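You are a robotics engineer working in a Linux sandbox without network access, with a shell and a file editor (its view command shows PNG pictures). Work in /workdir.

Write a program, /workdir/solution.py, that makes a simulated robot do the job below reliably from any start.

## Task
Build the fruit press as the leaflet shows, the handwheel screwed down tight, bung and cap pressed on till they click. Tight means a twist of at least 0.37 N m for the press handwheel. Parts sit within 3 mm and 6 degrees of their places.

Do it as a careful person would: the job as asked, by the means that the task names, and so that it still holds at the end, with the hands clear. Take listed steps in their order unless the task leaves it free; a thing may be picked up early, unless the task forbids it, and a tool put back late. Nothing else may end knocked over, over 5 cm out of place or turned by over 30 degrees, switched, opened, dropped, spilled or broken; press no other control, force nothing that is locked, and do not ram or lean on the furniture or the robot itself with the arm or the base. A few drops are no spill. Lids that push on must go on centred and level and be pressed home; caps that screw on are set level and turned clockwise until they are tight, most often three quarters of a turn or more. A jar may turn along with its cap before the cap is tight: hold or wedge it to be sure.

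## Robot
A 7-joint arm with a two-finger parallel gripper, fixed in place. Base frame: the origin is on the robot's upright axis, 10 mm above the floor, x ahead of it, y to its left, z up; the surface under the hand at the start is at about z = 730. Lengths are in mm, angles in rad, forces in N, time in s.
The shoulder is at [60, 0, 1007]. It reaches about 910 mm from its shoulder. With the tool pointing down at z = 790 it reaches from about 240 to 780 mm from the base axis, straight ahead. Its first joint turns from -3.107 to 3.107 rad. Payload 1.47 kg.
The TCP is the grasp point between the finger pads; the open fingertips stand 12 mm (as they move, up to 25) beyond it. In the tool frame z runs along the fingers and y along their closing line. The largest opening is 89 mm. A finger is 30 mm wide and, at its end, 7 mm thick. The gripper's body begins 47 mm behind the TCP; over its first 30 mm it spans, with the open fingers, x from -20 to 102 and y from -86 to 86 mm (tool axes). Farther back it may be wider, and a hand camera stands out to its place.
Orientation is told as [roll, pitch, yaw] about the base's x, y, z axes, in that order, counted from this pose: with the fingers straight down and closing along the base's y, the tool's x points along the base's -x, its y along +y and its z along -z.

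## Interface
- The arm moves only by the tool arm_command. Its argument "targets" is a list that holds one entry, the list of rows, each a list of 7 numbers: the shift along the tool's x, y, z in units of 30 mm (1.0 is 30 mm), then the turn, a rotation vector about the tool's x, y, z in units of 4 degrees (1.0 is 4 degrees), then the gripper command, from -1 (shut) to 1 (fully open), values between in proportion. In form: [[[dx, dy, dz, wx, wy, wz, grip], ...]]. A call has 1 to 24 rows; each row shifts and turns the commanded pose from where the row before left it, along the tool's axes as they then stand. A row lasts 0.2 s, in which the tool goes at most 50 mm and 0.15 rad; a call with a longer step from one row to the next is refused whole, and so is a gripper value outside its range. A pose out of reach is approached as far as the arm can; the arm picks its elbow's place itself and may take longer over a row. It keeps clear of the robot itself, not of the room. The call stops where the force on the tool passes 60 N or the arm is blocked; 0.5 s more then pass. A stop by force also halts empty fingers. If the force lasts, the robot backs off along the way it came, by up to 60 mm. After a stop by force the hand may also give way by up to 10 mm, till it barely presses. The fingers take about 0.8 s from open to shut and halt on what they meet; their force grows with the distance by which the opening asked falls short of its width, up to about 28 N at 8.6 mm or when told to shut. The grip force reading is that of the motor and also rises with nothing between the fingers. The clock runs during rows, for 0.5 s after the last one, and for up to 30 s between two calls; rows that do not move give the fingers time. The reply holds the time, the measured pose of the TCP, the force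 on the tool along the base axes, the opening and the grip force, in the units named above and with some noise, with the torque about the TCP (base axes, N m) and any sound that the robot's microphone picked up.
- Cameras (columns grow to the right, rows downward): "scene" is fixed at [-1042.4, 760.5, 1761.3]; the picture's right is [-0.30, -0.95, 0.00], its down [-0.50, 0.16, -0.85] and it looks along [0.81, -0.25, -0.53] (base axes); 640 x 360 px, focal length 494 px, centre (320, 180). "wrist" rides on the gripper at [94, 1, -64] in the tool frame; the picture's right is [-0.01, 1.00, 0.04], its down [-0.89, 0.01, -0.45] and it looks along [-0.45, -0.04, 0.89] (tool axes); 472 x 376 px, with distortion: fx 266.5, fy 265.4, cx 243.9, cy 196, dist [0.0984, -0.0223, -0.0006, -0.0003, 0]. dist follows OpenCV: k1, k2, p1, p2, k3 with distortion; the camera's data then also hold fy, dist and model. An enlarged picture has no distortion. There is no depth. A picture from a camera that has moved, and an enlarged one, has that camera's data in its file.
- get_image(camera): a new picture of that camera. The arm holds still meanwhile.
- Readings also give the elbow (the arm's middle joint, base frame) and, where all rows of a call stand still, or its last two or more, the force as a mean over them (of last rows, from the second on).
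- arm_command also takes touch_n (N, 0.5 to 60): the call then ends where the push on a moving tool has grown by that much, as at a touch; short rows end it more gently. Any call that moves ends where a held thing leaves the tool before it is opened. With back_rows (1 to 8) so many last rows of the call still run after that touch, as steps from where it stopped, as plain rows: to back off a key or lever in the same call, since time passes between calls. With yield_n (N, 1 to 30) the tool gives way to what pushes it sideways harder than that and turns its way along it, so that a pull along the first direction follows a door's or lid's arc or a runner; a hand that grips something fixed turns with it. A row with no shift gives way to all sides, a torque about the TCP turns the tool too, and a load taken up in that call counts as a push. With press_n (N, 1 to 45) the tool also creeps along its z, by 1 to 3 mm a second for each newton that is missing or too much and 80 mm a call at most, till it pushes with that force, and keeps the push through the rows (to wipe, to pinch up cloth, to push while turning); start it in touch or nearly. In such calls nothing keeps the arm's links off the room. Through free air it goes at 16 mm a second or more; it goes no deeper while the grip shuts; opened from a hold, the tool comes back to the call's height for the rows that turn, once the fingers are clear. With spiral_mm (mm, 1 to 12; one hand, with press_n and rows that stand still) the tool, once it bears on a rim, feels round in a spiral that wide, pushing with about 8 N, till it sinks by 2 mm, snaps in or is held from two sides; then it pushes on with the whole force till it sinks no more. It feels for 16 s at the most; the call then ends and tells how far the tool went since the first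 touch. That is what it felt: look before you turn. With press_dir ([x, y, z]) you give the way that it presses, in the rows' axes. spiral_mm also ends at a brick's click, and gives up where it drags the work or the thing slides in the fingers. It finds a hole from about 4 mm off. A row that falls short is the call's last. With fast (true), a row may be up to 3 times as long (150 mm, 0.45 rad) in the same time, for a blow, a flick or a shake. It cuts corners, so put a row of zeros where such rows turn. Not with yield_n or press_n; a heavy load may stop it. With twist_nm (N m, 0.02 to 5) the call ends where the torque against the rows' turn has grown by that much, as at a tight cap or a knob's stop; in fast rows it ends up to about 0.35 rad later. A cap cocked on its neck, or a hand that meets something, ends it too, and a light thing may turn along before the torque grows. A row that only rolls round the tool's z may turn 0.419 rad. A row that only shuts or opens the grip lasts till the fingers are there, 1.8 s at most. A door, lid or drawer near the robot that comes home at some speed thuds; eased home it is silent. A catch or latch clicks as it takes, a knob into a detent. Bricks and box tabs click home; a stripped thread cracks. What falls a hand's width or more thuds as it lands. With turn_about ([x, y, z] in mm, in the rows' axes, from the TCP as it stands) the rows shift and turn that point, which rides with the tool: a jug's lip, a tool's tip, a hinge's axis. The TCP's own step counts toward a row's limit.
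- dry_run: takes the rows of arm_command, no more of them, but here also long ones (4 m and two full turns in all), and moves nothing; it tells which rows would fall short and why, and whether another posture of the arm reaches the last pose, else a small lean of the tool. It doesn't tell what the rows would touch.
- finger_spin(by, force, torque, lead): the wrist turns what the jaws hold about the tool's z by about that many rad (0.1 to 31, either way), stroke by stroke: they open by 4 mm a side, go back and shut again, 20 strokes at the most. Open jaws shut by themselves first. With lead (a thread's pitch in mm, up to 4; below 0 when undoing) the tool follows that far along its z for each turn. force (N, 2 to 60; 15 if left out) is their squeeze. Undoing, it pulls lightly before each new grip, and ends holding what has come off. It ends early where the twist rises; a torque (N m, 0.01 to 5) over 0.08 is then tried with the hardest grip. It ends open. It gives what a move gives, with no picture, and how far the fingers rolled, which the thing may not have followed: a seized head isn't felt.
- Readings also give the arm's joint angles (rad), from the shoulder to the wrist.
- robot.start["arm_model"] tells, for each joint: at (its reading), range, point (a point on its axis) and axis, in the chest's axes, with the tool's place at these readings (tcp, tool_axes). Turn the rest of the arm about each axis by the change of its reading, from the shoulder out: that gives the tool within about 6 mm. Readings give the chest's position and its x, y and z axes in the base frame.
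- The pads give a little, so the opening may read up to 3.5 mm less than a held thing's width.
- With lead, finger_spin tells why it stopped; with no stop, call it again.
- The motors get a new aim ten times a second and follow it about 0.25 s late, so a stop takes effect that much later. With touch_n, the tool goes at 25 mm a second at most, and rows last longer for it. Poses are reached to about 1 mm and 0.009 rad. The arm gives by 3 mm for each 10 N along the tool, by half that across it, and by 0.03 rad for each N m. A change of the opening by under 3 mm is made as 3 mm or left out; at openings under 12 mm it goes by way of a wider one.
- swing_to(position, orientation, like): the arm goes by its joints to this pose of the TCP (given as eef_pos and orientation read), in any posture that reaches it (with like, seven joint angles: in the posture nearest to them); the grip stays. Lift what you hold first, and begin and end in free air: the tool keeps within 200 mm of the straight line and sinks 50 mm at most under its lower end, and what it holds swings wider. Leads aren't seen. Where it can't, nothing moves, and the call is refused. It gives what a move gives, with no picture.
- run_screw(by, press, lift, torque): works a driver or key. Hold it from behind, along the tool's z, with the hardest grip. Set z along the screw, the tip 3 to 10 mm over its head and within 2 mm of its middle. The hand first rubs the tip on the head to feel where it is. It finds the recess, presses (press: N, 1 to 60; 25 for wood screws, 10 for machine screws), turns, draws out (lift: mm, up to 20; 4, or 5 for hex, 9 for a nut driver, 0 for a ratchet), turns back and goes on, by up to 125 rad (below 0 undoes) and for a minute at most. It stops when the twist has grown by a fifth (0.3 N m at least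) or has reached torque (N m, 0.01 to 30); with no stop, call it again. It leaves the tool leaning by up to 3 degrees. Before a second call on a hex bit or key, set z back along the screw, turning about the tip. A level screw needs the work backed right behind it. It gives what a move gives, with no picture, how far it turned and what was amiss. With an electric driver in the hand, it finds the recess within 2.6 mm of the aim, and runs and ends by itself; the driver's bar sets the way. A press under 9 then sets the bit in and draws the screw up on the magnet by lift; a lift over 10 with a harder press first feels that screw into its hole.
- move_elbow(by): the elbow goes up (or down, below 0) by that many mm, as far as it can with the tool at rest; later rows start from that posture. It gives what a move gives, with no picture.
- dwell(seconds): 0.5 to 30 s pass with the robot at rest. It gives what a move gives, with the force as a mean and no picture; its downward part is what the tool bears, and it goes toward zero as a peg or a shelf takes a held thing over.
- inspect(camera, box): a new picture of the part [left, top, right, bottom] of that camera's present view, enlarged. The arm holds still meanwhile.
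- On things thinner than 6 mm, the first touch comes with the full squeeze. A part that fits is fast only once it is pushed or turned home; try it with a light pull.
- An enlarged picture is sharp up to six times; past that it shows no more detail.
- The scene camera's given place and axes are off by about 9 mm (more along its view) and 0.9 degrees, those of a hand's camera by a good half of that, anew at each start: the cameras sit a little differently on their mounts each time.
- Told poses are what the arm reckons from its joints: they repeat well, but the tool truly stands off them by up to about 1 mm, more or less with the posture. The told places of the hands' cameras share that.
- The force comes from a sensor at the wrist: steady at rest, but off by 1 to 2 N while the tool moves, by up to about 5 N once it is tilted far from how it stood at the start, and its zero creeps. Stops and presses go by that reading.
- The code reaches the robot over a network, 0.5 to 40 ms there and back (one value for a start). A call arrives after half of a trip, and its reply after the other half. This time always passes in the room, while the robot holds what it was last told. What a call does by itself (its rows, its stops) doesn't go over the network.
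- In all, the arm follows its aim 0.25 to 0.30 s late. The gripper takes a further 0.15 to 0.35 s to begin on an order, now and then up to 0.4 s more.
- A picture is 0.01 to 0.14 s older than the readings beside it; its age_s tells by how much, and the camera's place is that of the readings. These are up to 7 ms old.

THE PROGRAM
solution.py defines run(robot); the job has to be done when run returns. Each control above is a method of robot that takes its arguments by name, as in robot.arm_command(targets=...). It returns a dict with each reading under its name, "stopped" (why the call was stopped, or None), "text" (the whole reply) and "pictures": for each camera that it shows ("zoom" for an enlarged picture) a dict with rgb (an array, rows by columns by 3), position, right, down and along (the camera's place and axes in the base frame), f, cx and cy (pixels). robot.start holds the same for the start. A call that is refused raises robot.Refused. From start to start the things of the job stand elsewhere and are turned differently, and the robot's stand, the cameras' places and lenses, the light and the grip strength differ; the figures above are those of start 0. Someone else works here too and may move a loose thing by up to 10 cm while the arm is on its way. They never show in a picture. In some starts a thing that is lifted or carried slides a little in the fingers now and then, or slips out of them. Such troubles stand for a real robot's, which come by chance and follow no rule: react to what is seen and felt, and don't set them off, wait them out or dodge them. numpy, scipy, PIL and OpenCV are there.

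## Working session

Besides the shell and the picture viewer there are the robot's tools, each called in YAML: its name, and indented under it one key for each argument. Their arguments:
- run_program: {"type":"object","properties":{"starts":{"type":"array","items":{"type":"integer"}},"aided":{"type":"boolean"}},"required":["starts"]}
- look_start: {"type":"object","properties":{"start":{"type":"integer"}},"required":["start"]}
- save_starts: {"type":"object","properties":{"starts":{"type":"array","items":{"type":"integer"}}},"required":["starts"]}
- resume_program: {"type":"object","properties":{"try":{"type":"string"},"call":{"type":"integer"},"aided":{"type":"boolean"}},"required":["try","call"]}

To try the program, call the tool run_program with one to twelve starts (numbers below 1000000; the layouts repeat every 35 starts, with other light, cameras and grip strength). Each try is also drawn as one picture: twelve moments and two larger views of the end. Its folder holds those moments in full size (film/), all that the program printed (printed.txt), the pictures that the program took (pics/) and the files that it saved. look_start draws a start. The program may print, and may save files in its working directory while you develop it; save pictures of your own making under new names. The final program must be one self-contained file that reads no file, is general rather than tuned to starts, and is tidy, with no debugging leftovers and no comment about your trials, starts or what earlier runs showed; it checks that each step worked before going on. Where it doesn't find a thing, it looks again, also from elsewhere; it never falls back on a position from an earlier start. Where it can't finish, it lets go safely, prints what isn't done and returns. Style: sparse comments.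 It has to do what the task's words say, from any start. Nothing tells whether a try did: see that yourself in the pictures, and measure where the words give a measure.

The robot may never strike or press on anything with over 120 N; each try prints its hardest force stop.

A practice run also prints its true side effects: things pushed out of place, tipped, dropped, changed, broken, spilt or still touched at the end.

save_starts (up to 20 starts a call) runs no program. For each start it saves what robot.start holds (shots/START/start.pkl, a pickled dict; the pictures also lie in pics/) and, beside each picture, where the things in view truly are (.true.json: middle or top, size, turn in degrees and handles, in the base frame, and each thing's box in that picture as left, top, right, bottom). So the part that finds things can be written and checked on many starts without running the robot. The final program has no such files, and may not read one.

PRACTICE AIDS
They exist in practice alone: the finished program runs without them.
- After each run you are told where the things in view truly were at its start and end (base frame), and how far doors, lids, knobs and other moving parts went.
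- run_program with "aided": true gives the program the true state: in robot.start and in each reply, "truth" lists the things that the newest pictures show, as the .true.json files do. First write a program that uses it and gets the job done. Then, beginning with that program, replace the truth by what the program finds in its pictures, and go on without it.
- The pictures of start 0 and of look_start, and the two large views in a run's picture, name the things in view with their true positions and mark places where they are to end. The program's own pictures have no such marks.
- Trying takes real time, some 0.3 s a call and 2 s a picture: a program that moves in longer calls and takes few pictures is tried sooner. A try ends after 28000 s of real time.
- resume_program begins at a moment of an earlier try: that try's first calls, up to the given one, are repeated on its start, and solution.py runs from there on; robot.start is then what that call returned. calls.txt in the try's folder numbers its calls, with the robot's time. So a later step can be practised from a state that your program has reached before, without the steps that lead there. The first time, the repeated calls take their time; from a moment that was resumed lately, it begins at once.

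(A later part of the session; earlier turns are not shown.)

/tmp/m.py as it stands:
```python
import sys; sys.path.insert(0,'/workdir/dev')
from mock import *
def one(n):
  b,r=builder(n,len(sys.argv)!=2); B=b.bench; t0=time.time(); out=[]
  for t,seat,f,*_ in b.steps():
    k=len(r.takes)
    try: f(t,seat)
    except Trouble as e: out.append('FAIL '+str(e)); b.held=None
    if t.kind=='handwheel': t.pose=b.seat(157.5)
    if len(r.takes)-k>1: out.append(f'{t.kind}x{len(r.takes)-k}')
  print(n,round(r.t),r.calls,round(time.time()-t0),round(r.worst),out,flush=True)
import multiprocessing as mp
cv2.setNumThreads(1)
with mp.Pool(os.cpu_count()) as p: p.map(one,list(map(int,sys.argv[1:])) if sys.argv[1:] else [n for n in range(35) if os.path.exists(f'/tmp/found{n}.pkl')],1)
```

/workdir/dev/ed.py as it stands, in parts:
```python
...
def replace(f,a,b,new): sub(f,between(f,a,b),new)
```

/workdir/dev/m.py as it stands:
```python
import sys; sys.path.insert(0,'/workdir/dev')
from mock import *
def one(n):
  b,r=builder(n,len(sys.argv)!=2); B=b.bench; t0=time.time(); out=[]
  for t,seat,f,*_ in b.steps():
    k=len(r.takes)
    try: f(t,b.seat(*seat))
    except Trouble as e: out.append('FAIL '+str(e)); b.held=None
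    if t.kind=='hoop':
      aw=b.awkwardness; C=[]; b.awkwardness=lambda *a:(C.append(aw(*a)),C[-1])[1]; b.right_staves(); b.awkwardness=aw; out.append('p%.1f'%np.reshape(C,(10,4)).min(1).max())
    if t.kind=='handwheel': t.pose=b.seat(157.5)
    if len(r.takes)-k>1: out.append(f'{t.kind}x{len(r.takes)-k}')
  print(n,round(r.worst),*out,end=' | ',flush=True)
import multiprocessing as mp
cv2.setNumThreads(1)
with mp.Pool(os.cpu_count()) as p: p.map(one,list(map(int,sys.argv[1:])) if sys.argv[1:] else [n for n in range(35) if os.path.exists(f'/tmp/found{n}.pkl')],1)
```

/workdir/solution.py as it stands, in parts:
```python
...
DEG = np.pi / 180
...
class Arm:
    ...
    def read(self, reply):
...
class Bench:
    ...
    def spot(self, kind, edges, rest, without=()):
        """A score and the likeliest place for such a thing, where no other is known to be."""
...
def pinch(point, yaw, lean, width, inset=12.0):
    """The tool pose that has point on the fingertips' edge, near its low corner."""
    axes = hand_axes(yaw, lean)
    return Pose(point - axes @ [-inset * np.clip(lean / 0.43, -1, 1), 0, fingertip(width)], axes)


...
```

```bash
cd /workdir; awk 'length>120{print FILENAME": "FNR": "$0}' dev/src/*.py; grep -n "lean in (30, 38)" -B3 -A3 dev/src/i_steps.py; wc -l dev/src/*.py
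```

```text
dev/src/b_arm.py: 18:         if reply.get("stopped") and "as was asked" not in reply["stopped"]: print("   STOPPED", reply["t"], reply["stopped"][:90], self.pose.p, [f.name for f in traceback.extract_stack()[-6:-1]])  #dbg
dev/src/h_handler.py: 171:                 print("   plan %.1f" % total, to_arm_coordinates(thing.pose @ grasp.tool), to_arm_coordinates(goal @ grasp.tool))  #dbg
dev/src/h_handler.py: 186:         print("   check", thing.kind, "%.2f" % support, seen.middle - thing.middle, "yaw %.1f tilt %.1f s %.3f" % (np.linalg.norm(turn_vector(seen.pose.R @ thing.pose.R.T)) / DEG, seen.pose.tilt / DEG, seen.size / thing.size), "twin %.2f" % fit(twin.copy(), [view], loose, (7, 3, 1.5), self.others(thing)) if thing.lying else "")  #dbg
dev/src/h_handler.py: 231:                 print("   look_for", thing.kind, "%.2f" % score, seen.middle, seen.middle - place, "tilt %.0f low %.1f" % (seen.pose.tilt / DEG, seen.lowest - bench.table))  #dbg
dev/src/h_handler.py: 299:         print("   hold", "%.2f" % support, "foot", (seen.pose.p - thing.pose.p) @ yawed(tool.yaw), "turn", turn_vector(seen.pose.R @ thing.pose.R.T) @ tool.R / DEG, "s %.3f" % (seen.size / thing.size))  #dbg
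dev/src/i_steps.py: 41:         print("   base", "%.2f" % support, (seen.pose.p - base.pose.p) @ yawed(self.arm.pose.yaw), "%.2f" % (wrap(seen.pose.yaw - base.pose.yaw) / DEG))  #dbg
dev/src/i_steps.py: 67:                 print("   probe", offset, arm.pose.p[2] >= tool.p[2] - 0.6 * depth, (arm.pose.p - tool.p) @ yawed(tool.yaw), arm.force)  #dbg
dev/src/i_steps.py: 178:             poses = [pinch(spot.p, spot.yaw + side * np.pi / 2, lean * DEG, width) for side in (-1, 1) for lean in (30, 38)]
dev/src/i_steps.py: 268:         print("   felt", arm.pose.p - pose.p, "%.1f" % ((wheel.pose.p[2] - self.bench.base.pose.p[2]) / wheel.size))  #dbg
dev/src/i_steps.py: 283:         print("   turn %.0f" % (done / DEG), "%.1f" % ((wheel.pose.p[2] - self.bench.base.pose.p[2]) / wheel.size), (arm.pose @ self.hold).p - wheel.pose.p, arm.force, arm.reply["moment"][2])  #dbg
dev/src/i_steps.py: 324:                 print("%.2f/%.1f/%.0fN/%.1f" % (twists[-1], arm.width - width, arm.force[2], arm.pose.p[2] - z), end=" ")  #dbg
dev/src/i_steps.py: 410:             print(step[0].kind.split()[-1], builder.arm.reply["t"]); save_state(builder, "s%02d.pkl" % (len(ORDER) - len(undone)))  #dbg
dev/src/z_dbg.py: 5:     DUMPS.append(tag); pickle.dump(([dict(rgb=v.rgb, f=v.f, c=v.centre, p=v.camera.p, R=v.camera.R, clear=np.packbits(v.clear), tp=v.tool.p, tR=v.tool.R) for v in views], pack(things), pack(others)), open("d%03d_%s_%s.pkl" % (len(DUMPS), tag, things[0].kind.replace(" ", "")), "wb"))  #dbg
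dev/src/z_dbg.py: 7:     pickle.dump(([(t.kind, t.pose.p, t.pose.R, t.size) for t in b.bench.things], b.bench.table, b.bench.extent, b.camera.correction.p, b.camera.correction.R, b.camera.lens, b.camera.told_mount.p, b.camera.told_mount.R), open(name, "wb"))  #dbg
dev/src/z_dbg.py: 9:     T, table, extent, cp, cR, lens, mp, mR = pickle.load(open(name, "rb")); c = Arm(robot).pose @ Pose(mp, mR); robot.start["pictures"] = {"wrist": dict(lens, position=c.p, right=c.R[:, 0], down=c.R[:, 1], along=c.R[:, 2])}  #dbg
dev/src/z_dbg.py: 10:     b = Builder(robot); B = b.bench; B.things = [Thing(k, Pose(p, R), s) for k, p, R, s in T]; B.base = B.things[0]; B.size = B.base.size; B.table = table; B.extent = extent; B.table_tone = np.log([190, 180, 140])  #dbg
dev/src/z_dbg.py: 11:     b.camera.correction = Pose(cp, cR); b.camera.told_mount = Pose(mp, mR); b.arm.grip = b.arm.width / 44.5 - 1; return b  #dbg
dev/src/z_dbg.py: 15:     try: [dump("end", [b.camera.zoom(c, 110)], b.bench.things) for _ in b.standpoints(c, 300, [(1.6, .4), (0, 0)])]; print("END", b.seat(0).p, b.bench.size, b.bench.base.pose.yaw / DEG)  #dbg
175-        reliefs = self.graded_reliefs(bench.all("stave") + bench.all("hoop"))
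176-        for angle in np.arange(10) * np.pi / 5:
177-            spot = self.seat(STAVE_TOP - 8, 60.5, angle)
178:            poses = [pinch(spot.p, spot.yaw + side * np.pi / 2, lean * DEG, width) for side in (-1, 1) for lean in (30, 38)]
179-            pose = min(poses, key=lambda pose: self.awkwardness(pose, [width + 24], reliefs))
180-            self.go(pose + 24 * UP, width + 24)
181-            if arm.feel(-24 * UP, 4, 3) and arm.pose.p[2] > pose.p[2] + 4:
   166 dev/src/a_geom.py
   139 dev/src/b_arm.py
   169 dev/src/c_view.py
   214 dev/src/d_solids.py
   137 dev/src/e_find.py
   102 dev/src/ef_clues.py
   164 dev/src/f_bench.py
   187 dev/src/g_mover.py
   411 dev/src/h_handler.py
   420 dev/src/i_steps.py
    16 dev/src/z_dbg.py
  2125 total
```

```bash
cd /workdir; cat dev/build.py
```

```text
import sys,glob,re
final='final' in sys.argv
extra=[a for a in sys.argv[1:] if a.endswith('.py')]
s='\n\n'.join(open(f).read().rstrip()+'\n' for f in sorted(glob.glob('/workdir/dev/src/*.py'))+extra)
if final: s=''.join(l for l in s.splitlines(True) if '#dbg' not in l)
open('/workdir/dev/sol.py' if 'lib' in sys.argv else '/workdir/solution.py','w').write(s)
```

```bash
cd /workdir; python3 - <<'E'
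p='dev/src/i_steps.py'
s=open(p).read()
old="            poses = [pinch(spot.p, spot.yaw + side * np.pi / 2, lean * DEG, width) for side in (-1, 1) for lean in (30, 38)]\n"
new="            poses = [pinch(spot.p, spot.yaw + side * np.pi / 2, lean * DEG, width)\n                     for side in (-1, 1) for lean in (30, 38)]\n"
assert old in s
open(p,'w').write(s.replace(old,new))
E
python3 dev/build.py lib; python3 dev/build.py final; python3 -m py_compile solution.py; wc -l solution.py; awk 'length>120' solution.py; grep -n "open(\|pickle\|truth\|traceback\|dump(" solution.py; python3 -m pyflakes solution.py 2>&1 | head; sed -n 1,720p solution.py
```

```text
2079 solution.py
python3.13: No module named pyflakes
"""Builds the fruit press: bung, grid, staves, hoop, plate, blocks, thrust ring, handwheel, cap.

Lengths are in mm, angles in rad. The hand camera is calibrated on the table's grain, every
part is found by fitting its outline, and moves are checked against a model of the table top.
"""
import collections
import contextlib
import functools
import itertools

import cv2
import numpy as np
from scipy.ndimage import maximum_filter1d
from scipy.optimize import least_squares
from scipy.spatial.transform import Rotation

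UP = np.array([0.0, 0.0, 1.0])
SHOULDER = np.array([60.0, 0.0, 1007.0])
JOINT_STIFFNESS = np.array([1.5e6, 1.0e6, 0.8e6])
FINGERS_DOWN = np.diag([-1.0, 1.0, -1.0])
DEG = np.pi / 180
CORNERS = np.array(list(itertools.product((-1, 1), repeat=3)))


class Trouble(Exception):
    """A step did not work."""


class Dropped(Trouble):
    """The held part left the fingers."""


class OutOfReach(Trouble):
    """The arm could not get there."""


class Missing(Trouble):
    """A part is not where it was."""


class Lost(Trouble):
    """A part is nowhere to be seen."""


class BaseMoved(Trouble):
    """The base is not where it was."""


def unit(v):
    return v / np.maximum(np.linalg.norm(v, axis=-1, keepdims=True), 1e-9)


def wrap(angle):
    return (angle + np.pi) % (2 * np.pi) - np.pi


def heading(angle):
    return np.stack([np.cos(angle), np.sin(angle), np.zeros_like(angle, float)], -1)


def turn(vector):
    return cv2.Rodrigues(np.array(vector, float))[0]


def turn_vector(matrix):
    return Rotation.from_matrix(matrix).as_rotvec()


def yawed(angle):
    return turn([0, 0, angle])


def swing(a, b):
    """The shortest rotation vector that takes direction a to direction b."""
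    axis = np.cross(a, b)
    return unit(axis) * np.arctan2(np.linalg.norm(axis), a @ b)


def azimuth(p):
    return np.arctan2(p[1] - SHOULDER[1], p[0] - SHOULDER[0])


def apart(a, b):
    return np.linalg.norm((a - b)[..., :2], axis=-1)


def polar(angle, radius, z):
    return SHOULDER * [1, 1, 0] + radius * heading(angle) + z * UP


class Pose:
    def __init__(self, p=(0, 0, 0), R=np.eye(3)):
        self.p, self.R = np.array(p, float), R

    def __matmul__(self, other):
        if isinstance(other, Pose):
            return Pose(self @ other.p, self.R @ other.R)
        return np.asarray(other) @ self.R.T + self.p

    def __add__(self, shift):
        return Pose(self.p + shift, self.R)

    def inv(self):
        return Pose(-self.R.T @ self.p, self.R.T)

    @property
    def yaw(self):
        return np.arctan2(self.R[1, 0], self.R[0, 0])

    @property
    def tilt(self):
        return np.arccos(np.clip(self.R[2, 2], -1, 1))


def hand_axes(yaw, lean=0.0):
    """Tool axes with the camera toward yaw; a positive lean raises the camera."""
    return yawed(yaw + np.pi) @ turn([0, lean, 0]) @ FINGERS_DOWN


def to_arm_coordinates(pose):
    """Azimuth, radius, height, roll and tilt, in which straight paths avoid the wrist's stop."""
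    angle, tilt = azimuth(pose.p), swing(-UP, pose.R[:, 2])
    roll = wrap(Pose(R=turn(-tilt) @ pose.R).yaw - angle)
    return np.r_[angle, apart(pose.p, SHOULDER), pose.p[2], roll, (yawed(-angle) @ tilt)[:2]]


def from_arm_coordinates(c):
    return Pose(polar(*c[:3]), turn(yawed(c[0]) @ [c[4], c[5], 0]) @ hand_axes(c[0] + c[3]))


def wrist_centre(pose):
    flange = pose.p - 247 * pose.R[:, 2]
    across = heading(azimuth(flange) + np.pi / 2)
    return flange - 76 * unit(np.cross(pose.R[:, 2], across))


def stretch(pose):
    return np.linalg.norm(wrist_centre(pose) - SHOULDER)


def in_reach(pose):
    return (200 < stretch(pose) < 640 and apart(wrist_centre(pose), SHOULDER) > 180
            and abs(to_arm_coordinates(pose)[3]) < 2.55)


def within_reach(c):
    """The pose at these arm coordinates, moved in or out as far as the arm needs."""
    for _ in range(60):
        pose = from_arm_coordinates(c)
        far, near = stretch(pose) > 642, apart(wrist_centre(pose), SHOULDER) < 180
        if not far and not near:
            break
        c[1] += -5 if far else 5
    return pose


def upright_posture(pose):
    """Rough joint angles that reach the pose with the elbow straight up."""
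    upper, fore, upper_bend, fore_bend = 297.7, 351.2, 0.177, 0.2225
    wrist, c = wrist_centre(pose) - SHOULDER, to_arm_coordinates(pose)
    span = min(np.linalg.norm(wrist), upper + fore - 1)
    shoulder = (np.arctan2(np.hypot(*wrist[:2]), wrist[2]) - upper_bend
                - np.arccos((upper ** 2 + span ** 2 - fore ** 2) / (2 * upper * span)))
    elbow = np.arccos((span ** 2 - upper ** 2 - fore ** 2) / (2 * upper * fore)) + upper_bend + fore_bend
    return np.array([np.arctan2(wrist[1], wrist[0]), shoulder, 0, elbow, 0, np.pi - shoulder - elbow + c[5], -c[3]])


class Arm:
    """Turns poses into rows, and keeps an estimate of the pose that the arm was last told."""

    def __init__(self, robot):
        self.robot = robot
        self.grip, self.loaded = 1.0, False
        self.heard = ""
        self.read(robot.start)
        self.resync()

    def read(self, reply):
        self.reply = reply
        axes = Rotation.from_euler("xyz", reply["orientation"]).as_matrix() @ FINGERS_DOWN
        self.pose = Pose(reply["eef_pos"], axes)
        self.width, self.twist = reply["width"], reply["moment"][2]
        self.force = np.array(reply.get("mean force", reply["ft_force"]))
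        self.heard += reply.get("heard") or ""
        return reply

    def resync(self):
        self.aim, self.shift_doubt, self.turn_doubt = self.pose, 1.0, 1.0

    def rows(self, poses, step, angle):
        rows, at = [], self.aim
        for pose in poses:
            shift, spin = pose.p - at.p, turn_vector(at.R.T @ pose.R)
            n = int(max(np.linalg.norm(shift) / step, np.linalg.norm(spin) / angle)) + 1
            for k in range(n):
                along = (at.R @ turn(spin * k / n)).T @ shift / n
                rows.append(np.r_[along / 30, spin / n / (4 * DEG), self.grip].tolist())
            at = pose
        return rows

    def can_follow(self, poses):
        picks = np.unique(np.linspace(0, len(poses) - 1, 24).round().astype(int))
        try:
            reply = self.robot.dry_run(targets=[self.rows([poses[k] for k in picks], 4000, 7)])
        except self.robot.Refused:
            return False
        text = reply["text"]
        return "would fall short" not in text or ("joint 1 at" in text and "another posture" in text)

    def check_load(self):
        if "left the tool" in (self.reply["stopped"] or "") or self.loaded and self.width < 3:
            self.loaded = False
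            self.resync()
            raise Dropped("it slipped out of the fingers")

    def send(self, rows, **options):
        """Runs rows and returns why they stopped, if they did."""
        for k in range(0, len(rows), 24):
            reply = self.read(self.robot.arm_command(targets=[rows[k:k + 24]], **options))
            why = reply["stopped"]
            self.check_load()
            if why or "out of reach" in reply["text"]:
                return why or "out of reach"
        return None

    def follow(self, poses, step=30.0):
        """Moves through free air."""
        way = np.linalg.norm(poses[-1].p - self.aim.p)
        why = self.send(self.rows(poses, step, 0.14))
        if why:
            self.resync()
            raise (Trouble if "force" in why else OutOfReach)(why)
        goal = poses[-1]
        self.shift_doubt += self.turn_doubt * (way / 150) ** 2 + 0.02
        self.turn_doubt += 0.01
        self.shift_doubt += 10 * (np.linalg.norm(self.pose.p - goal.p) > 2.5)
        self.turn_doubt += 10 * (np.linalg.norm(turn_vector(self.pose.R @ goal.R.T)) > 0.02)
        self.shift_doubt /= 1 + self.shift_doubt
        self.turn_doubt /= 1 + self.turn_doubt
        self.aim = Pose(goal.p + self.shift_doubt * (self.pose.p - goal.p),
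                        turn(self.turn_doubt * turn_vector(self.pose.R @ goal.R.T)) @ goal.R)

    def pose_at(self, angles):
        """Where these joint angles put the tool."""
        model = self.robot.start["arm_model"]
        pose = Pose(model["tcp"], Rotation.from_matrix(np.transpose(model["tool_axes"])).as_matrix())
        for point, axis, angle in list(zip(model["point"], model["axis"], angles - model["at"]))[::-1]:
            pose = Pose(point, turn(angle * unit(np.array(axis)))) @ Pose(point).inv() @ pose
        return pose + self.reply["chest position"]

    def swing_to(self, pose, like):
        """Moves by the joints, and tells whether the robot took that on."""
        angles = Rotation.from_matrix(pose.R @ FINGERS_DOWN).as_euler("xyz")
        try:
            self.read(self.robot.swing_to(position=pose.p.tolist(), orientation=angles.tolist(), like=like.tolist()))
        except self.robot.Refused:
            return False
        self.resync()
        self.check_load()
        if self.reply["stopped"]:
            raise Trouble(self.reply["stopped"])
        return True

    def straighten(self):
        """Brings the elbow upright while the tool stays put."""
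        return self.swing_to(self.aim, upright_posture(self.aim))

    def feel(self, shift, force, step=4.9):
        """Moves straight until the push grows by force; tells whether it touched."""
        start, way = self.aim, unit(shift)
        why = self.send(self.rows([start + shift], step, 1), touch_n=force)
        self.aim = start + (way * ((self.pose.p - start.p) @ way) if why else shift)
        if why and "as much as was asked" not in why:
            self.resync()
            raise Trouble(why)
        return bool(why)

    def press(self, force, rows=4, roll=0.0):
        """Pushes straight down with that force, aiming inward by as much as the joints give outward."""
        across = heading(azimuth(self.pose.p) + np.pi / 2)
        levers = np.cross(across, self.pose.p - [SHOULDER, self.reply["elbow"], wrist_centre(self.pose)])
        way = -unit(levers.T @ (levers[:, 2] / JOINT_STIFFNESS) + 0.3 * UP)
        self.send([[0, 0, 0, 0, 0, float(roll / rows / (4 * DEG)), self.grip]] * rows,
                  press_n=float(np.clip(-way[2] * force, 1, 45)), press_dir=(way @ self.aim.R).tolist())
        self.resync_loaded()

    def resync_loaded(self):
        self.resync()
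        self.aim, self.shift_doubt = self.pose + -self.force * [0.25, 0.25, 0.45], 10.0

    def ease(self):
        """Takes a push back."""
        for _ in range(4):
            self.press(1)
            if self.force[2] < 5:
                break

    def jaws(self, opening):
        self.grip = float(np.clip(opening / 44.5 - 1, -1, 1))
        self.read(self.robot.arm_command(targets=[[[0] * 6 + [self.grip]]]))
        self.loaded = opening == 0 and self.width > 4


TONE_STEPS = 10000


def camera_pose(picture):
    u, _, v = np.linalg.svd(np.array([picture["right"], picture["down"], picture["along"]]).T)
    return Pose(picture["position"], u @ v)


class View:
    """An undistorted picture with its camera."""

    def __init__(self, picture, correction):
        self.f, self.centre = picture["f"], np.array([picture["cx"], picture["cy"]]) - 0.5
        self.told = camera_pose(picture)
        self.camera = self.told @ correction
        self.packed = np.uint16(TONE_STEPS * np.log(blur(np.float32(picture["rgb"]), 0.8) + 20))
        self.clear = np.zeros(self.packed.shape[:2], np.uint8)
        self.clear[2:-2, 2:-2] = 1

    def project(self, points):
        c = (points - self.camera.p) @ self.camera.R
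        return c[..., :2] / np.maximum(c[..., 2:], 1.0) * self.f + self.centre

    def at_pixels(self, uv):
        """Log colours at a 2-D array of pixels, and where these are usable."""
        uv = uv.astype(np.float32)
        packed = cv2.remap(self.packed, uv, None, cv2.INTER_LINEAR, borderMode=cv2.BORDER_REPLICATE)
        return np.float32(packed) / TONE_STEPS, cv2.remap(self.clear, uv, None, cv2.INTER_NEAREST) > 0

    def sample(self, points):
        return self.at_pixels(self.project(points))

    def hide(self, corners):
        pixels = self.project(corners[(self.camera.inv() @ corners)[:, 2] > 10])
        if len(pixels):
            cv2.fillConvexPoly(self.clear, cv2.convexHull(pixels.clip(-2e4, 2e4).astype(np.int32)), 0)


class HandCamera:
    def __init__(self, arm):
        self.arm = arm
        self.lens = arm.robot.start["pictures"]["wrist"]
        self.told_mount = arm.pose.inv() @ camera_pose(self.lens)
        self.correction = Pose()

    @property
    def mount(self):
        return self.told_mount @ self.correction

    def standpoint(self, target, distance, roll, slant=0.0):
        """The tool pose that shows target clear of the fingers, slant away from straight down."""
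        axes = hand_axes(azimuth(target) + roll, 0.3 + slant)
        ray = np.array([-np.sin(0.3), 0, np.cos(0.3)])
        return Pose(target - axes @ (self.mount.p + distance * ray), axes)

    def take(self, box=(0, 0, 1, 1)):
        height, width = self.lens["rgb"].shape[:2]
        box = (np.clip(box, 0, 1) * [width, height, width, height]).round().astype(int).tolist()
        picture = self.arm.robot.inspect(camera="wrist", box=box)["pictures"]["zoom"]
        view = View(picture, self.correction)
        view.tool = view.told @ self.told_mount.inv()
        for solid in finger_solids(self.arm.width):
            view.hide(view.tool @ solid.corners(1.0 if self.correction.p.any() else 7.0))
        return view

    def zoom(self, target, radius):
        c = (self.arm.pose @ self.mount).inv() @ target
        size = np.array(self.lens["rgb"].shape[1::-1])
        depth = max(c[2], 30.0)
        half = max(self.lens["f"] * radius * np.linalg.norm(c) / depth ** 2, 31)
        middle = c[:2] / depth * self.lens["f"] + [self.lens["cx"], self.lens["cy"]]
        middle = np.clip(middle, 20, size - 20)
        return self.take(np.r_[(middle - half) / size, (middle + half) / size])


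def level_grid(low, high, pitch, z):
    x, y = np.meshgrid(np.arange(low[0], high[0], pitch), np.arange(low[1], high[1], pitch))
    return np.dstack([x, y, np.full_like(x, z)])


def blur(image, sigma):
    return cv2.GaussianBlur(image, (0, 0), sigma)


def grain_matches(views, centre, z, search):
    """Pairs of camera rays that show the same patch of the table."""
    pitch, half = 1.3, 12
    reach = half + search
    grid = level_grid(centre - 340, centre + 340, pitch, z)
    grains = []
    for view in views:
        tone, usable = view.sample(grid)
        band = blur(tone.mean(2), 0.6) - blur(tone.mean(2), 3)
        usable = cv2.erode(usable.astype(np.uint8), np.ones((2 * half + 3,) * 2, np.uint8))
        usable = np.pad(usable[reach:-reach, reach:-reach], reach)
        grains.append((band / np.sqrt(blur(band * band, 4) + 1e-4), usable))
    matches = []
    for i, (a, usable) in enumerate(grains):
        spots = cv2.goodFeaturesToTrack(a, 90, 0.05, 18, mask=usable, blockSize=15)
        for x, y in [] if spots is None else spots[:, 0].astype(int):
            patch = a[y - half:y + half + 1, x - half:x + half + 1]
            for j, (b, seen) in enumerate(grains):
                if i == j or not seen[y, x]:
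                    continue
                window = b[y - reach:y + reach + 1, x - reach:x + reach + 1]
                score = cv2.matchTemplate(window, patch, cv2.TM_CCOEFF_NORMED)
                _, best, _, (u, v) = cv2.minMaxLoc(score)
                if best < 0.65 or min(u, v) == 0 or max(u, v) == 2 * search:
                    continue
                before, after = score[[v, v - 1], [u - 1, u]], score[[v, v + 1], [u + 1, u]]
                peak = [u, v] + (after - before) / (4 * best - 2 * (after + before) + 1e-9)
                other = grid[y, x] + pitch * np.r_[peak - search, 0]
                matches.append([i, j, *(views[i].camera.inv() @ grid[y, x]), *(views[j].camera.inv() @ other)])
    return np.array(matches)


def calibrate(views, centre, z, doubt):
    """The camera's true seat on the hand and the table's height, from overlapping views."""
    told_p, told_R = np.array([v.told.p for v in views]), np.array([v.told.R for v in views])
    x = guess = np.r_[np.zeros(6), z]
    spread = np.array([5, 5, 5, 0.01, 0.01, 0.01, doubt])

    def gaps(x):
        places, axes = told_p + told_R @ x[:3], told_R @ turn(x[3:6])
        hits, heights = [], 0
        for side in (0, 1):
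            k = matches[:, side].astype(int)
            rays = np.einsum("nij,nj->ni", axes[k], matches[:, 2 + 3 * side:5 + 3 * side])
            hits.append(places[k, :2] + rays[:, :2] * (x[6] - places[k, 2:]) / rays[:, 2:])
            heights = heights + places[k, 2:] - x[6]
        return np.r_[((hits[0] - hits[1]) * 800 / heights).ravel(), (x - guess) / spread]

    for search, tolerances in ((22, (6, 1.5)), (6, (0.8,)), (3, (0.4,))):
        matches = grain_matches(views, centre, x[6], search)
        if len(matches) < 60:
            raise Trouble("the table shows too little to calibrate the camera")
        for tolerance in tolerances:
            x = least_squares(gaps, x, loss="cauchy", f_scale=tolerance, x_scale=spread).x
        correction = Pose(x[:3], turn(x[3:6]))
        for view in views:
            view.camera = view.told @ correction
    return correction, x[6]


def usual_tone(views, points):
    samples = [tone[usable] for tone, usable in (view.sample(points[None]) for view in views)]
    return np.median(np.vstack([np.zeros(3), *samples]), 0)


def redness(tone):
    return tone[..., 0] - tone[..., 1]


def reddest_disc(views, z):
    """Roughly where the press's tray is."""
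    grid = level_grid([-300, -950], [1000, 950], 5.0, z)
    total, count = 0, 1e-3
    for view in views:
        tone, usable = view.sample(grid)
        if usable.any():
            red = redness(tone) - np.median(redness(tone)[usable])
            total, count = total + usable * red.clip(0, 0.7), count + usable
    disc = cv2.getStructuringElement(cv2.MORPH_ELLIPSE, (43, 43)).astype(float)
    score = cv2.filter2D(total / count, -1, disc / disc.sum())
    score[abs(apart(grid, SHOULDER) - 550) > 300] = 0
    x, y = cv2.minMaxLoc(score)[3]
    return grid[y, x]


class Box:
    def __init__(self, low, high):
        self.middle = (np.array(low, float) + high) / 2
        self.half = abs(self.middle - low)

    def corners(self, grow=0.0):
        return self.middle + (self.half + grow) * CORNERS

    def distance(self, points):
        d = abs(points - self.middle) - self.half
        return np.linalg.norm(d.clip(0), axis=-1) + d.max(-1).clip(None, 0)

    def surface(self, spacing):
        steps = [np.linspace(-1, 1, int(2 * half / spacing) + 2) for half in self.half]
        lattice = np.array(list(itertools.product(*steps)))
        return self.middle + self.half * lattice[abs(lattice).max(1) == 1]

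    def edges(self, eye, spacing):
        """Rows of point and direction along the edges."""
        rows = []
        for axis, along in enumerate(np.eye(3)):
            starts = self.corners()[CORNERS[:, axis] < 0]
            length = 2 * self.half[axis]
            points = (starts[:, None] + fractions(length, spacing) * length * along).reshape(-1, 3)
            rows.append(np.hstack([points, 0 * points + along]))
        return np.vstack(rows)


class Tube:
    def __init__(self, outer, inner, bottom, top):
        self.outer, self.inner, self.bottom, self.top = outer, inner, bottom, top

    def distance(self, points):
        r, z = np.hypot(points[..., 0], points[..., 1]), points[..., 2]
        across = np.maximum(r - self.outer, self.inner - r) if self.inner else r - self.outer
        along = np.maximum(z - self.top, self.bottom - z)
        return np.hypot(across.clip(0), along.clip(0)) + np.maximum(across, along).clip(None, 0)

    def edges(self, eye, spacing):
        rows = []
        for r, z in itertools.product({self.outer, self.inner} - {0}, (self.bottom, self.top)):
            a = 2 * np.pi * fractions(2 * np.pi * r, spacing)[:, 0]
            rows.append(np.c_[r * heading(a) + z * UP, heading(a + np.pi / 2)])
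        if np.hypot(*eye[:2]) > self.outer:
            z = self.bottom + (self.top - self.bottom) * fractions(self.top - self.bottom, spacing)
            for side in (-1, 1):
                a = np.arctan2(eye[1], eye[0]) + side * np.arccos(self.outer / np.hypot(*eye[:2]))
                rows.append(np.c_[self.outer * heading(a) + z * UP, 0 * z + UP])
        return np.vstack(rows)


class Copies:
    """A solid put at a pose, and repeated evenly round the z axis."""

    def __init__(self, solid, pose=Pose(), count=1):
        self.solid, self.pose, self.count = solid, pose, count

    def distance(self, points):
        if self.count > 1:
            angle = wrap(np.arctan2(points[..., 1], points[..., 0]) * self.count) / self.count
            points = np.hypot(points[..., :1], points[..., 1:2]) * heading(angle) + points * UP
        return self.solid.distance(self.pose.inv() @ points)

    def edges(self, eye, spacing):
        rows = []
        for k in range(self.count):
            pose = Pose(R=yawed(2 * np.pi * k / self.count)) @ self.pose
            own = self.solid.edges(pose.inv() @ eye, spacing)
            rows.append(np.c_[pose @ own[:, :3], own[:, 3:] @ pose.R.T])
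        return np.vstack(rows)


def fractions(length, spacing):
    n = int(length / spacing) + 1
    return (np.arange(n)[:, None] + 0.5) / n


# Shapes at the kit's nominal size; the true size is measured on the base.
FLOOR, DRAIN_TOP, SOCKET_TOP, RIM = 33.0, 42.7, 47.0, 51.5
HOOP_SEAT, STAVE_TOP, SPINDLE_TOP = 105.5, 123.0, 188.0
SOCKET_RADIUS, DRAIN_RADIUS = 57.0, 84.0
RACK_SLOTS = [np.array([x, y, 6.0]) for x in (-84, -42, 0, 42, 84) for y in (-32, 32)]
STAVE = Box([-4.7, -13.7, 0.3], [4.7, 13.7, 89.7])
RACK = Box([-105, -64, 0], [105, 64, 20])
SHAPES = {
    "base": [Tube(106.6, 100.7, 28, RIM), Tube(103, 0, 29, FLOOR),
             Tube(6, 0, 30, 186.6), Tube(4.6, 0, 180, SPINDLE_TOP),
             Copies(Tube(11.1, 8.55, 30, DRAIN_TOP), Pose([DRAIN_RADIUS, 0, 0])),
             *[Copies(Box([x0, y0, 30], [x1, y1, SOCKET_TOP]), count=10) for x0, x1, y0, y1 in
               ((62.8, 67.2, -8.7, 8.7), (47, 51.4, -8.7, 8.7), (53, 61, 14.9, 17.3), (53, 61, -17.3, -14.9))]],
    "bung": [Tube(10.35, 0, 9, 36), Tube(8, 0, 1.2, 38), Tube(6.8, 0, 0, 5)],
    "drain grid": [Tube(43.5, 9, 0, 2.6), Tube(11.8, 7, 0, 16)],
    "stave": [STAVE],
    "hoop": [Tube(65.5, 54.7, 17.5, 20.5), Tube(69, 65, 0, 18)],
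    "pressing plate": [Tube(48, 12, 0, 13), Tube(17.4, 6.7, 0, 60)],
    "block": [Tube(25.7, 6.8, 0, 20)],
    "thrust ring": [Tube(17, 6.6, 0, 8)],
    "handwheel": [Tube(14.6, 6.3, 2, 17), *[Copies(knob, Pose([21.5, 0, 0]), 6) for knob in
                                            (Tube(6.6, 0, 2.6, 15.4), Tube(4.4, 0, 0, 18))]],
    "cap": [Tube(10.8, 6.5, 0, 16.5), Tube(9.5, 0, 10, 18.8), Tube(1, 0, 12, 20)],
    "rack": [RACK],
    "full rack": [RACK, *[Copies(STAVE, Pose(slot)) for slot in RACK_SLOTS]],
    "leaflet": [Copies(Box([0, -240, 0], [5, 240, 340]), Pose(R=turn([0, 29 * DEG, 0]))),
                Box([100, -230, 0], [230, 230, 170])],
}


class Thing:
    def __init__(self, kind, pose, size):
        self.kind, self.pose, self.size = kind, pose, size
        self.solids = SHAPES[kind]
        self.frame = np.vstack([solid.edges(UP, 6.0)[:, :3] for solid in self.solids])
        self.bounds = Box(self.frame.min(0), self.frame.max(0))
        self.mapped = None, None, None
        self.confirmed, self.missed = False, []

    def copy(self, pose=None):
        return Thing(self.kind, pose or self.pose, self.size)

    def end_for_end(self):
        return self.turned_to(yawed(np.pi) @ self.pose.R)

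    def at(self, points):
        return self.pose @ (self.size * np.asarray(points, float))

    @property
    def middle(self):
        return self.at(self.bounds.middle)

    @property
    def lying(self):
        return bool(self.pose.tilt > 0.6)

    @property
    def radius(self):
        return self.size * np.linalg.norm(self.frame - self.bounds.middle, axis=1).max()

    @property
    def lowest(self):
        return self.at(self.frame)[:, 2].min()

    @property
    def probes(self):
        """A few points on the edges, about the middle."""
        return np.float32(self.size * (np.random.default_rng(0).permutation(self.frame)[:40] - self.bounds.middle))

    def turned_to(self, axes):
        return self.copy(Pose(self.middle, axes) @ Pose(-self.size * self.bounds.middle))

    def distance(self, points):
        own = self.pose.inv() @ points / self.size
        return self.size * np.min([solid.distance(own) for solid in self.solids], axis=0)

    def outline(self, eye, spacing, others=()):
        """Points and directions of the edges that show from eye."""
        own_eye = self.pose.inv() @ eye / self.size
        edges = np.vstack([solid.edges(own_eye, spacing) for solid in self.solids])
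        points, along = self.at(edges[:, :3]), edges[:, 3:] @ self.pose.R.T
        rays = unit(eye - points)
        shows = np.linalg.norm(np.cross(along, rays), axis=1) > 0.3
        for thing in (self, *others):
            nearest = ((thing.middle - points) * rays).sum(1)
            miss = np.linalg.norm(points + nearest[:, None] * rays - thing.middle, axis=1)
            chord = np.sqrt((thing.radius ** 2 - miss ** 2).clip(0))
            way = (nearest - chord).clip(0)
            for k in range(30):
                live = np.flatnonzero(shows & (way < nearest + chord))
                if not len(live):
                    break
                gap = thing.distance(points[live] + way[live, None] * rays[live])
                shows[live] = gap > -0.1
                way[live] += np.maximum(gap + 0.3, 0.7 + 0.25 * k)
        return points[shows], along[shows]

    def heights(self):
        """The corner and the heights of a map of the thing from above, in cells of 1 mm."""
        if self.mapped[0] is not self.pose:
            points = self.at(self.frame)
            low, high = points.min(0), points.max(0)
            grid = level_grid((low - 20).round(), high + 20, 1.0, high[2])
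            probes = grid.reshape(-1, 3)
            live = np.arange(len(probes))
            while len(live):
                gap = self.distance(probes[live])
                probes[live, 2] -= gap.clip(0)
                probes[live[probes[live, 2] < low[2]], 2] = 0
                live = live[(gap > 0.4) & (probes[live, 2] > 0)]
            self.mapped = self.pose, grid[0, 0, :2].astype(int), grid[..., 2].astype(np.float32)
        return self.mapped[1:]


def gap(things, points):
    return min((thing.distance(points).min() for thing in things), default=np.inf)


def fingertip(opening):
    """How far the fingertips stand beyond the TCP."""
    return float(np.interp(opening, [25, 50, 70, 89], [25.5, 23.3, 19.3, 12.9]))


def finger_solids(opening):
    tip, y = fingertip(opening), opening / 2
    parts = ((15, y, y + 7, tip - 18, tip), (16, y, y + 13, tip - 62, tip - 15),
             (17, y * 0.7, y + 26, tip - 75, tip - 42))
    return [Box([-x, side * y0, z0], [x, side * y1, z1]) for x, y0, y1, z0, z1 in parts for side in (-1, 1)]


@functools.lru_cache(None)
def hand_cloud(opening):
    """Points on the fingers, the gripper's body and the flange."""
    body = [Box([-21, -50, -46], [21, 50, -80]), Box([-38, -53, -100], [38, 53, -150]),
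            Box([-58, -35, -73], [-20, 35, -118]), Box([-17, -opening / 2 - 40, -40], [17, opening / 2 + 40, -85]),
            Box([-48, -48, -150], [48, 48, -290])]
    return np.vstack([box.surface(4) for box in finger_solids(opening)] + [box.surface(9) for box in body])


def edge_directions(tone):
    """Cosine and sine of twice the edges' angle, fading where there is no edge."""
    gx, gy = cv2.Sobel(tone, -1, 1, 0) / 4, cv2.Sobel(tone, -1, 0, 1) / 4
    xx, yy, xy = (np.einsum("ijk,ijk->ij", a, b) for a, b in ((gx, gx), (gy, gy), (gx, gy)))
    energy = np.maximum(xx + yy, 0.5 * cv2.dilate(xx + yy, None)) + 0.015
    return (xx - yy) / energy, 2 * xy / energy


class EdgeMap:
    """Edge directions on level planes over a patch of the table, fused from many views."""

    def __init__(self, views, low, high, table, pitch=1.5):
        self.grid, self.pitch, self.levels = level_grid(low, high, pitch, table), pitch, {}
        self.views, self.windows = views, []
        for view in views:
            seen = view.sample(self.grid[::8, ::8])[1] | view.sample(self.grid[::8, ::8] + 100 * UP)[1]
            x, y, w, h = 8 * np.array(cv2.boundingRect(seen.astype(np.uint8)))
            if min(w, h) > 8:
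                self.windows.append((view, np.s_[y:y + h, x:x + w]))

    def level(self, z):
        """Doubled edge angles as two channels, then the colour as three."""
        if z not in self.levels:
            total = np.zeros(self.grid.shape[:2] + (6,), np.float32)
            for view, window in self.windows:
                tone, usable = view.sample(self.grid[window] + z * UP)
                usable = cv2.erode(usable.astype(np.float32), None)
                total[window] += usable[..., None] * np.dstack([*edge_directions(tone), tone, usable])
            self.levels[z] = total[..., :5] / np.maximum(total[..., 5:], np.float32([1.4, 1.4, 1, 1, 1]))
        return self.levels[z]

    def tint(self, colour, width, share):
```

```bash
cd /workdir; cd dev; timeout 550 python3 m.py 0 2>&1 | tail -5 | cut -c1-200
```

```text
   started [-0.  0. -4.]
   heard click 632
[-0.  0. -4.] [0 0 0]
   heard click 634
0 615 bungx3 p1.9 | 
```

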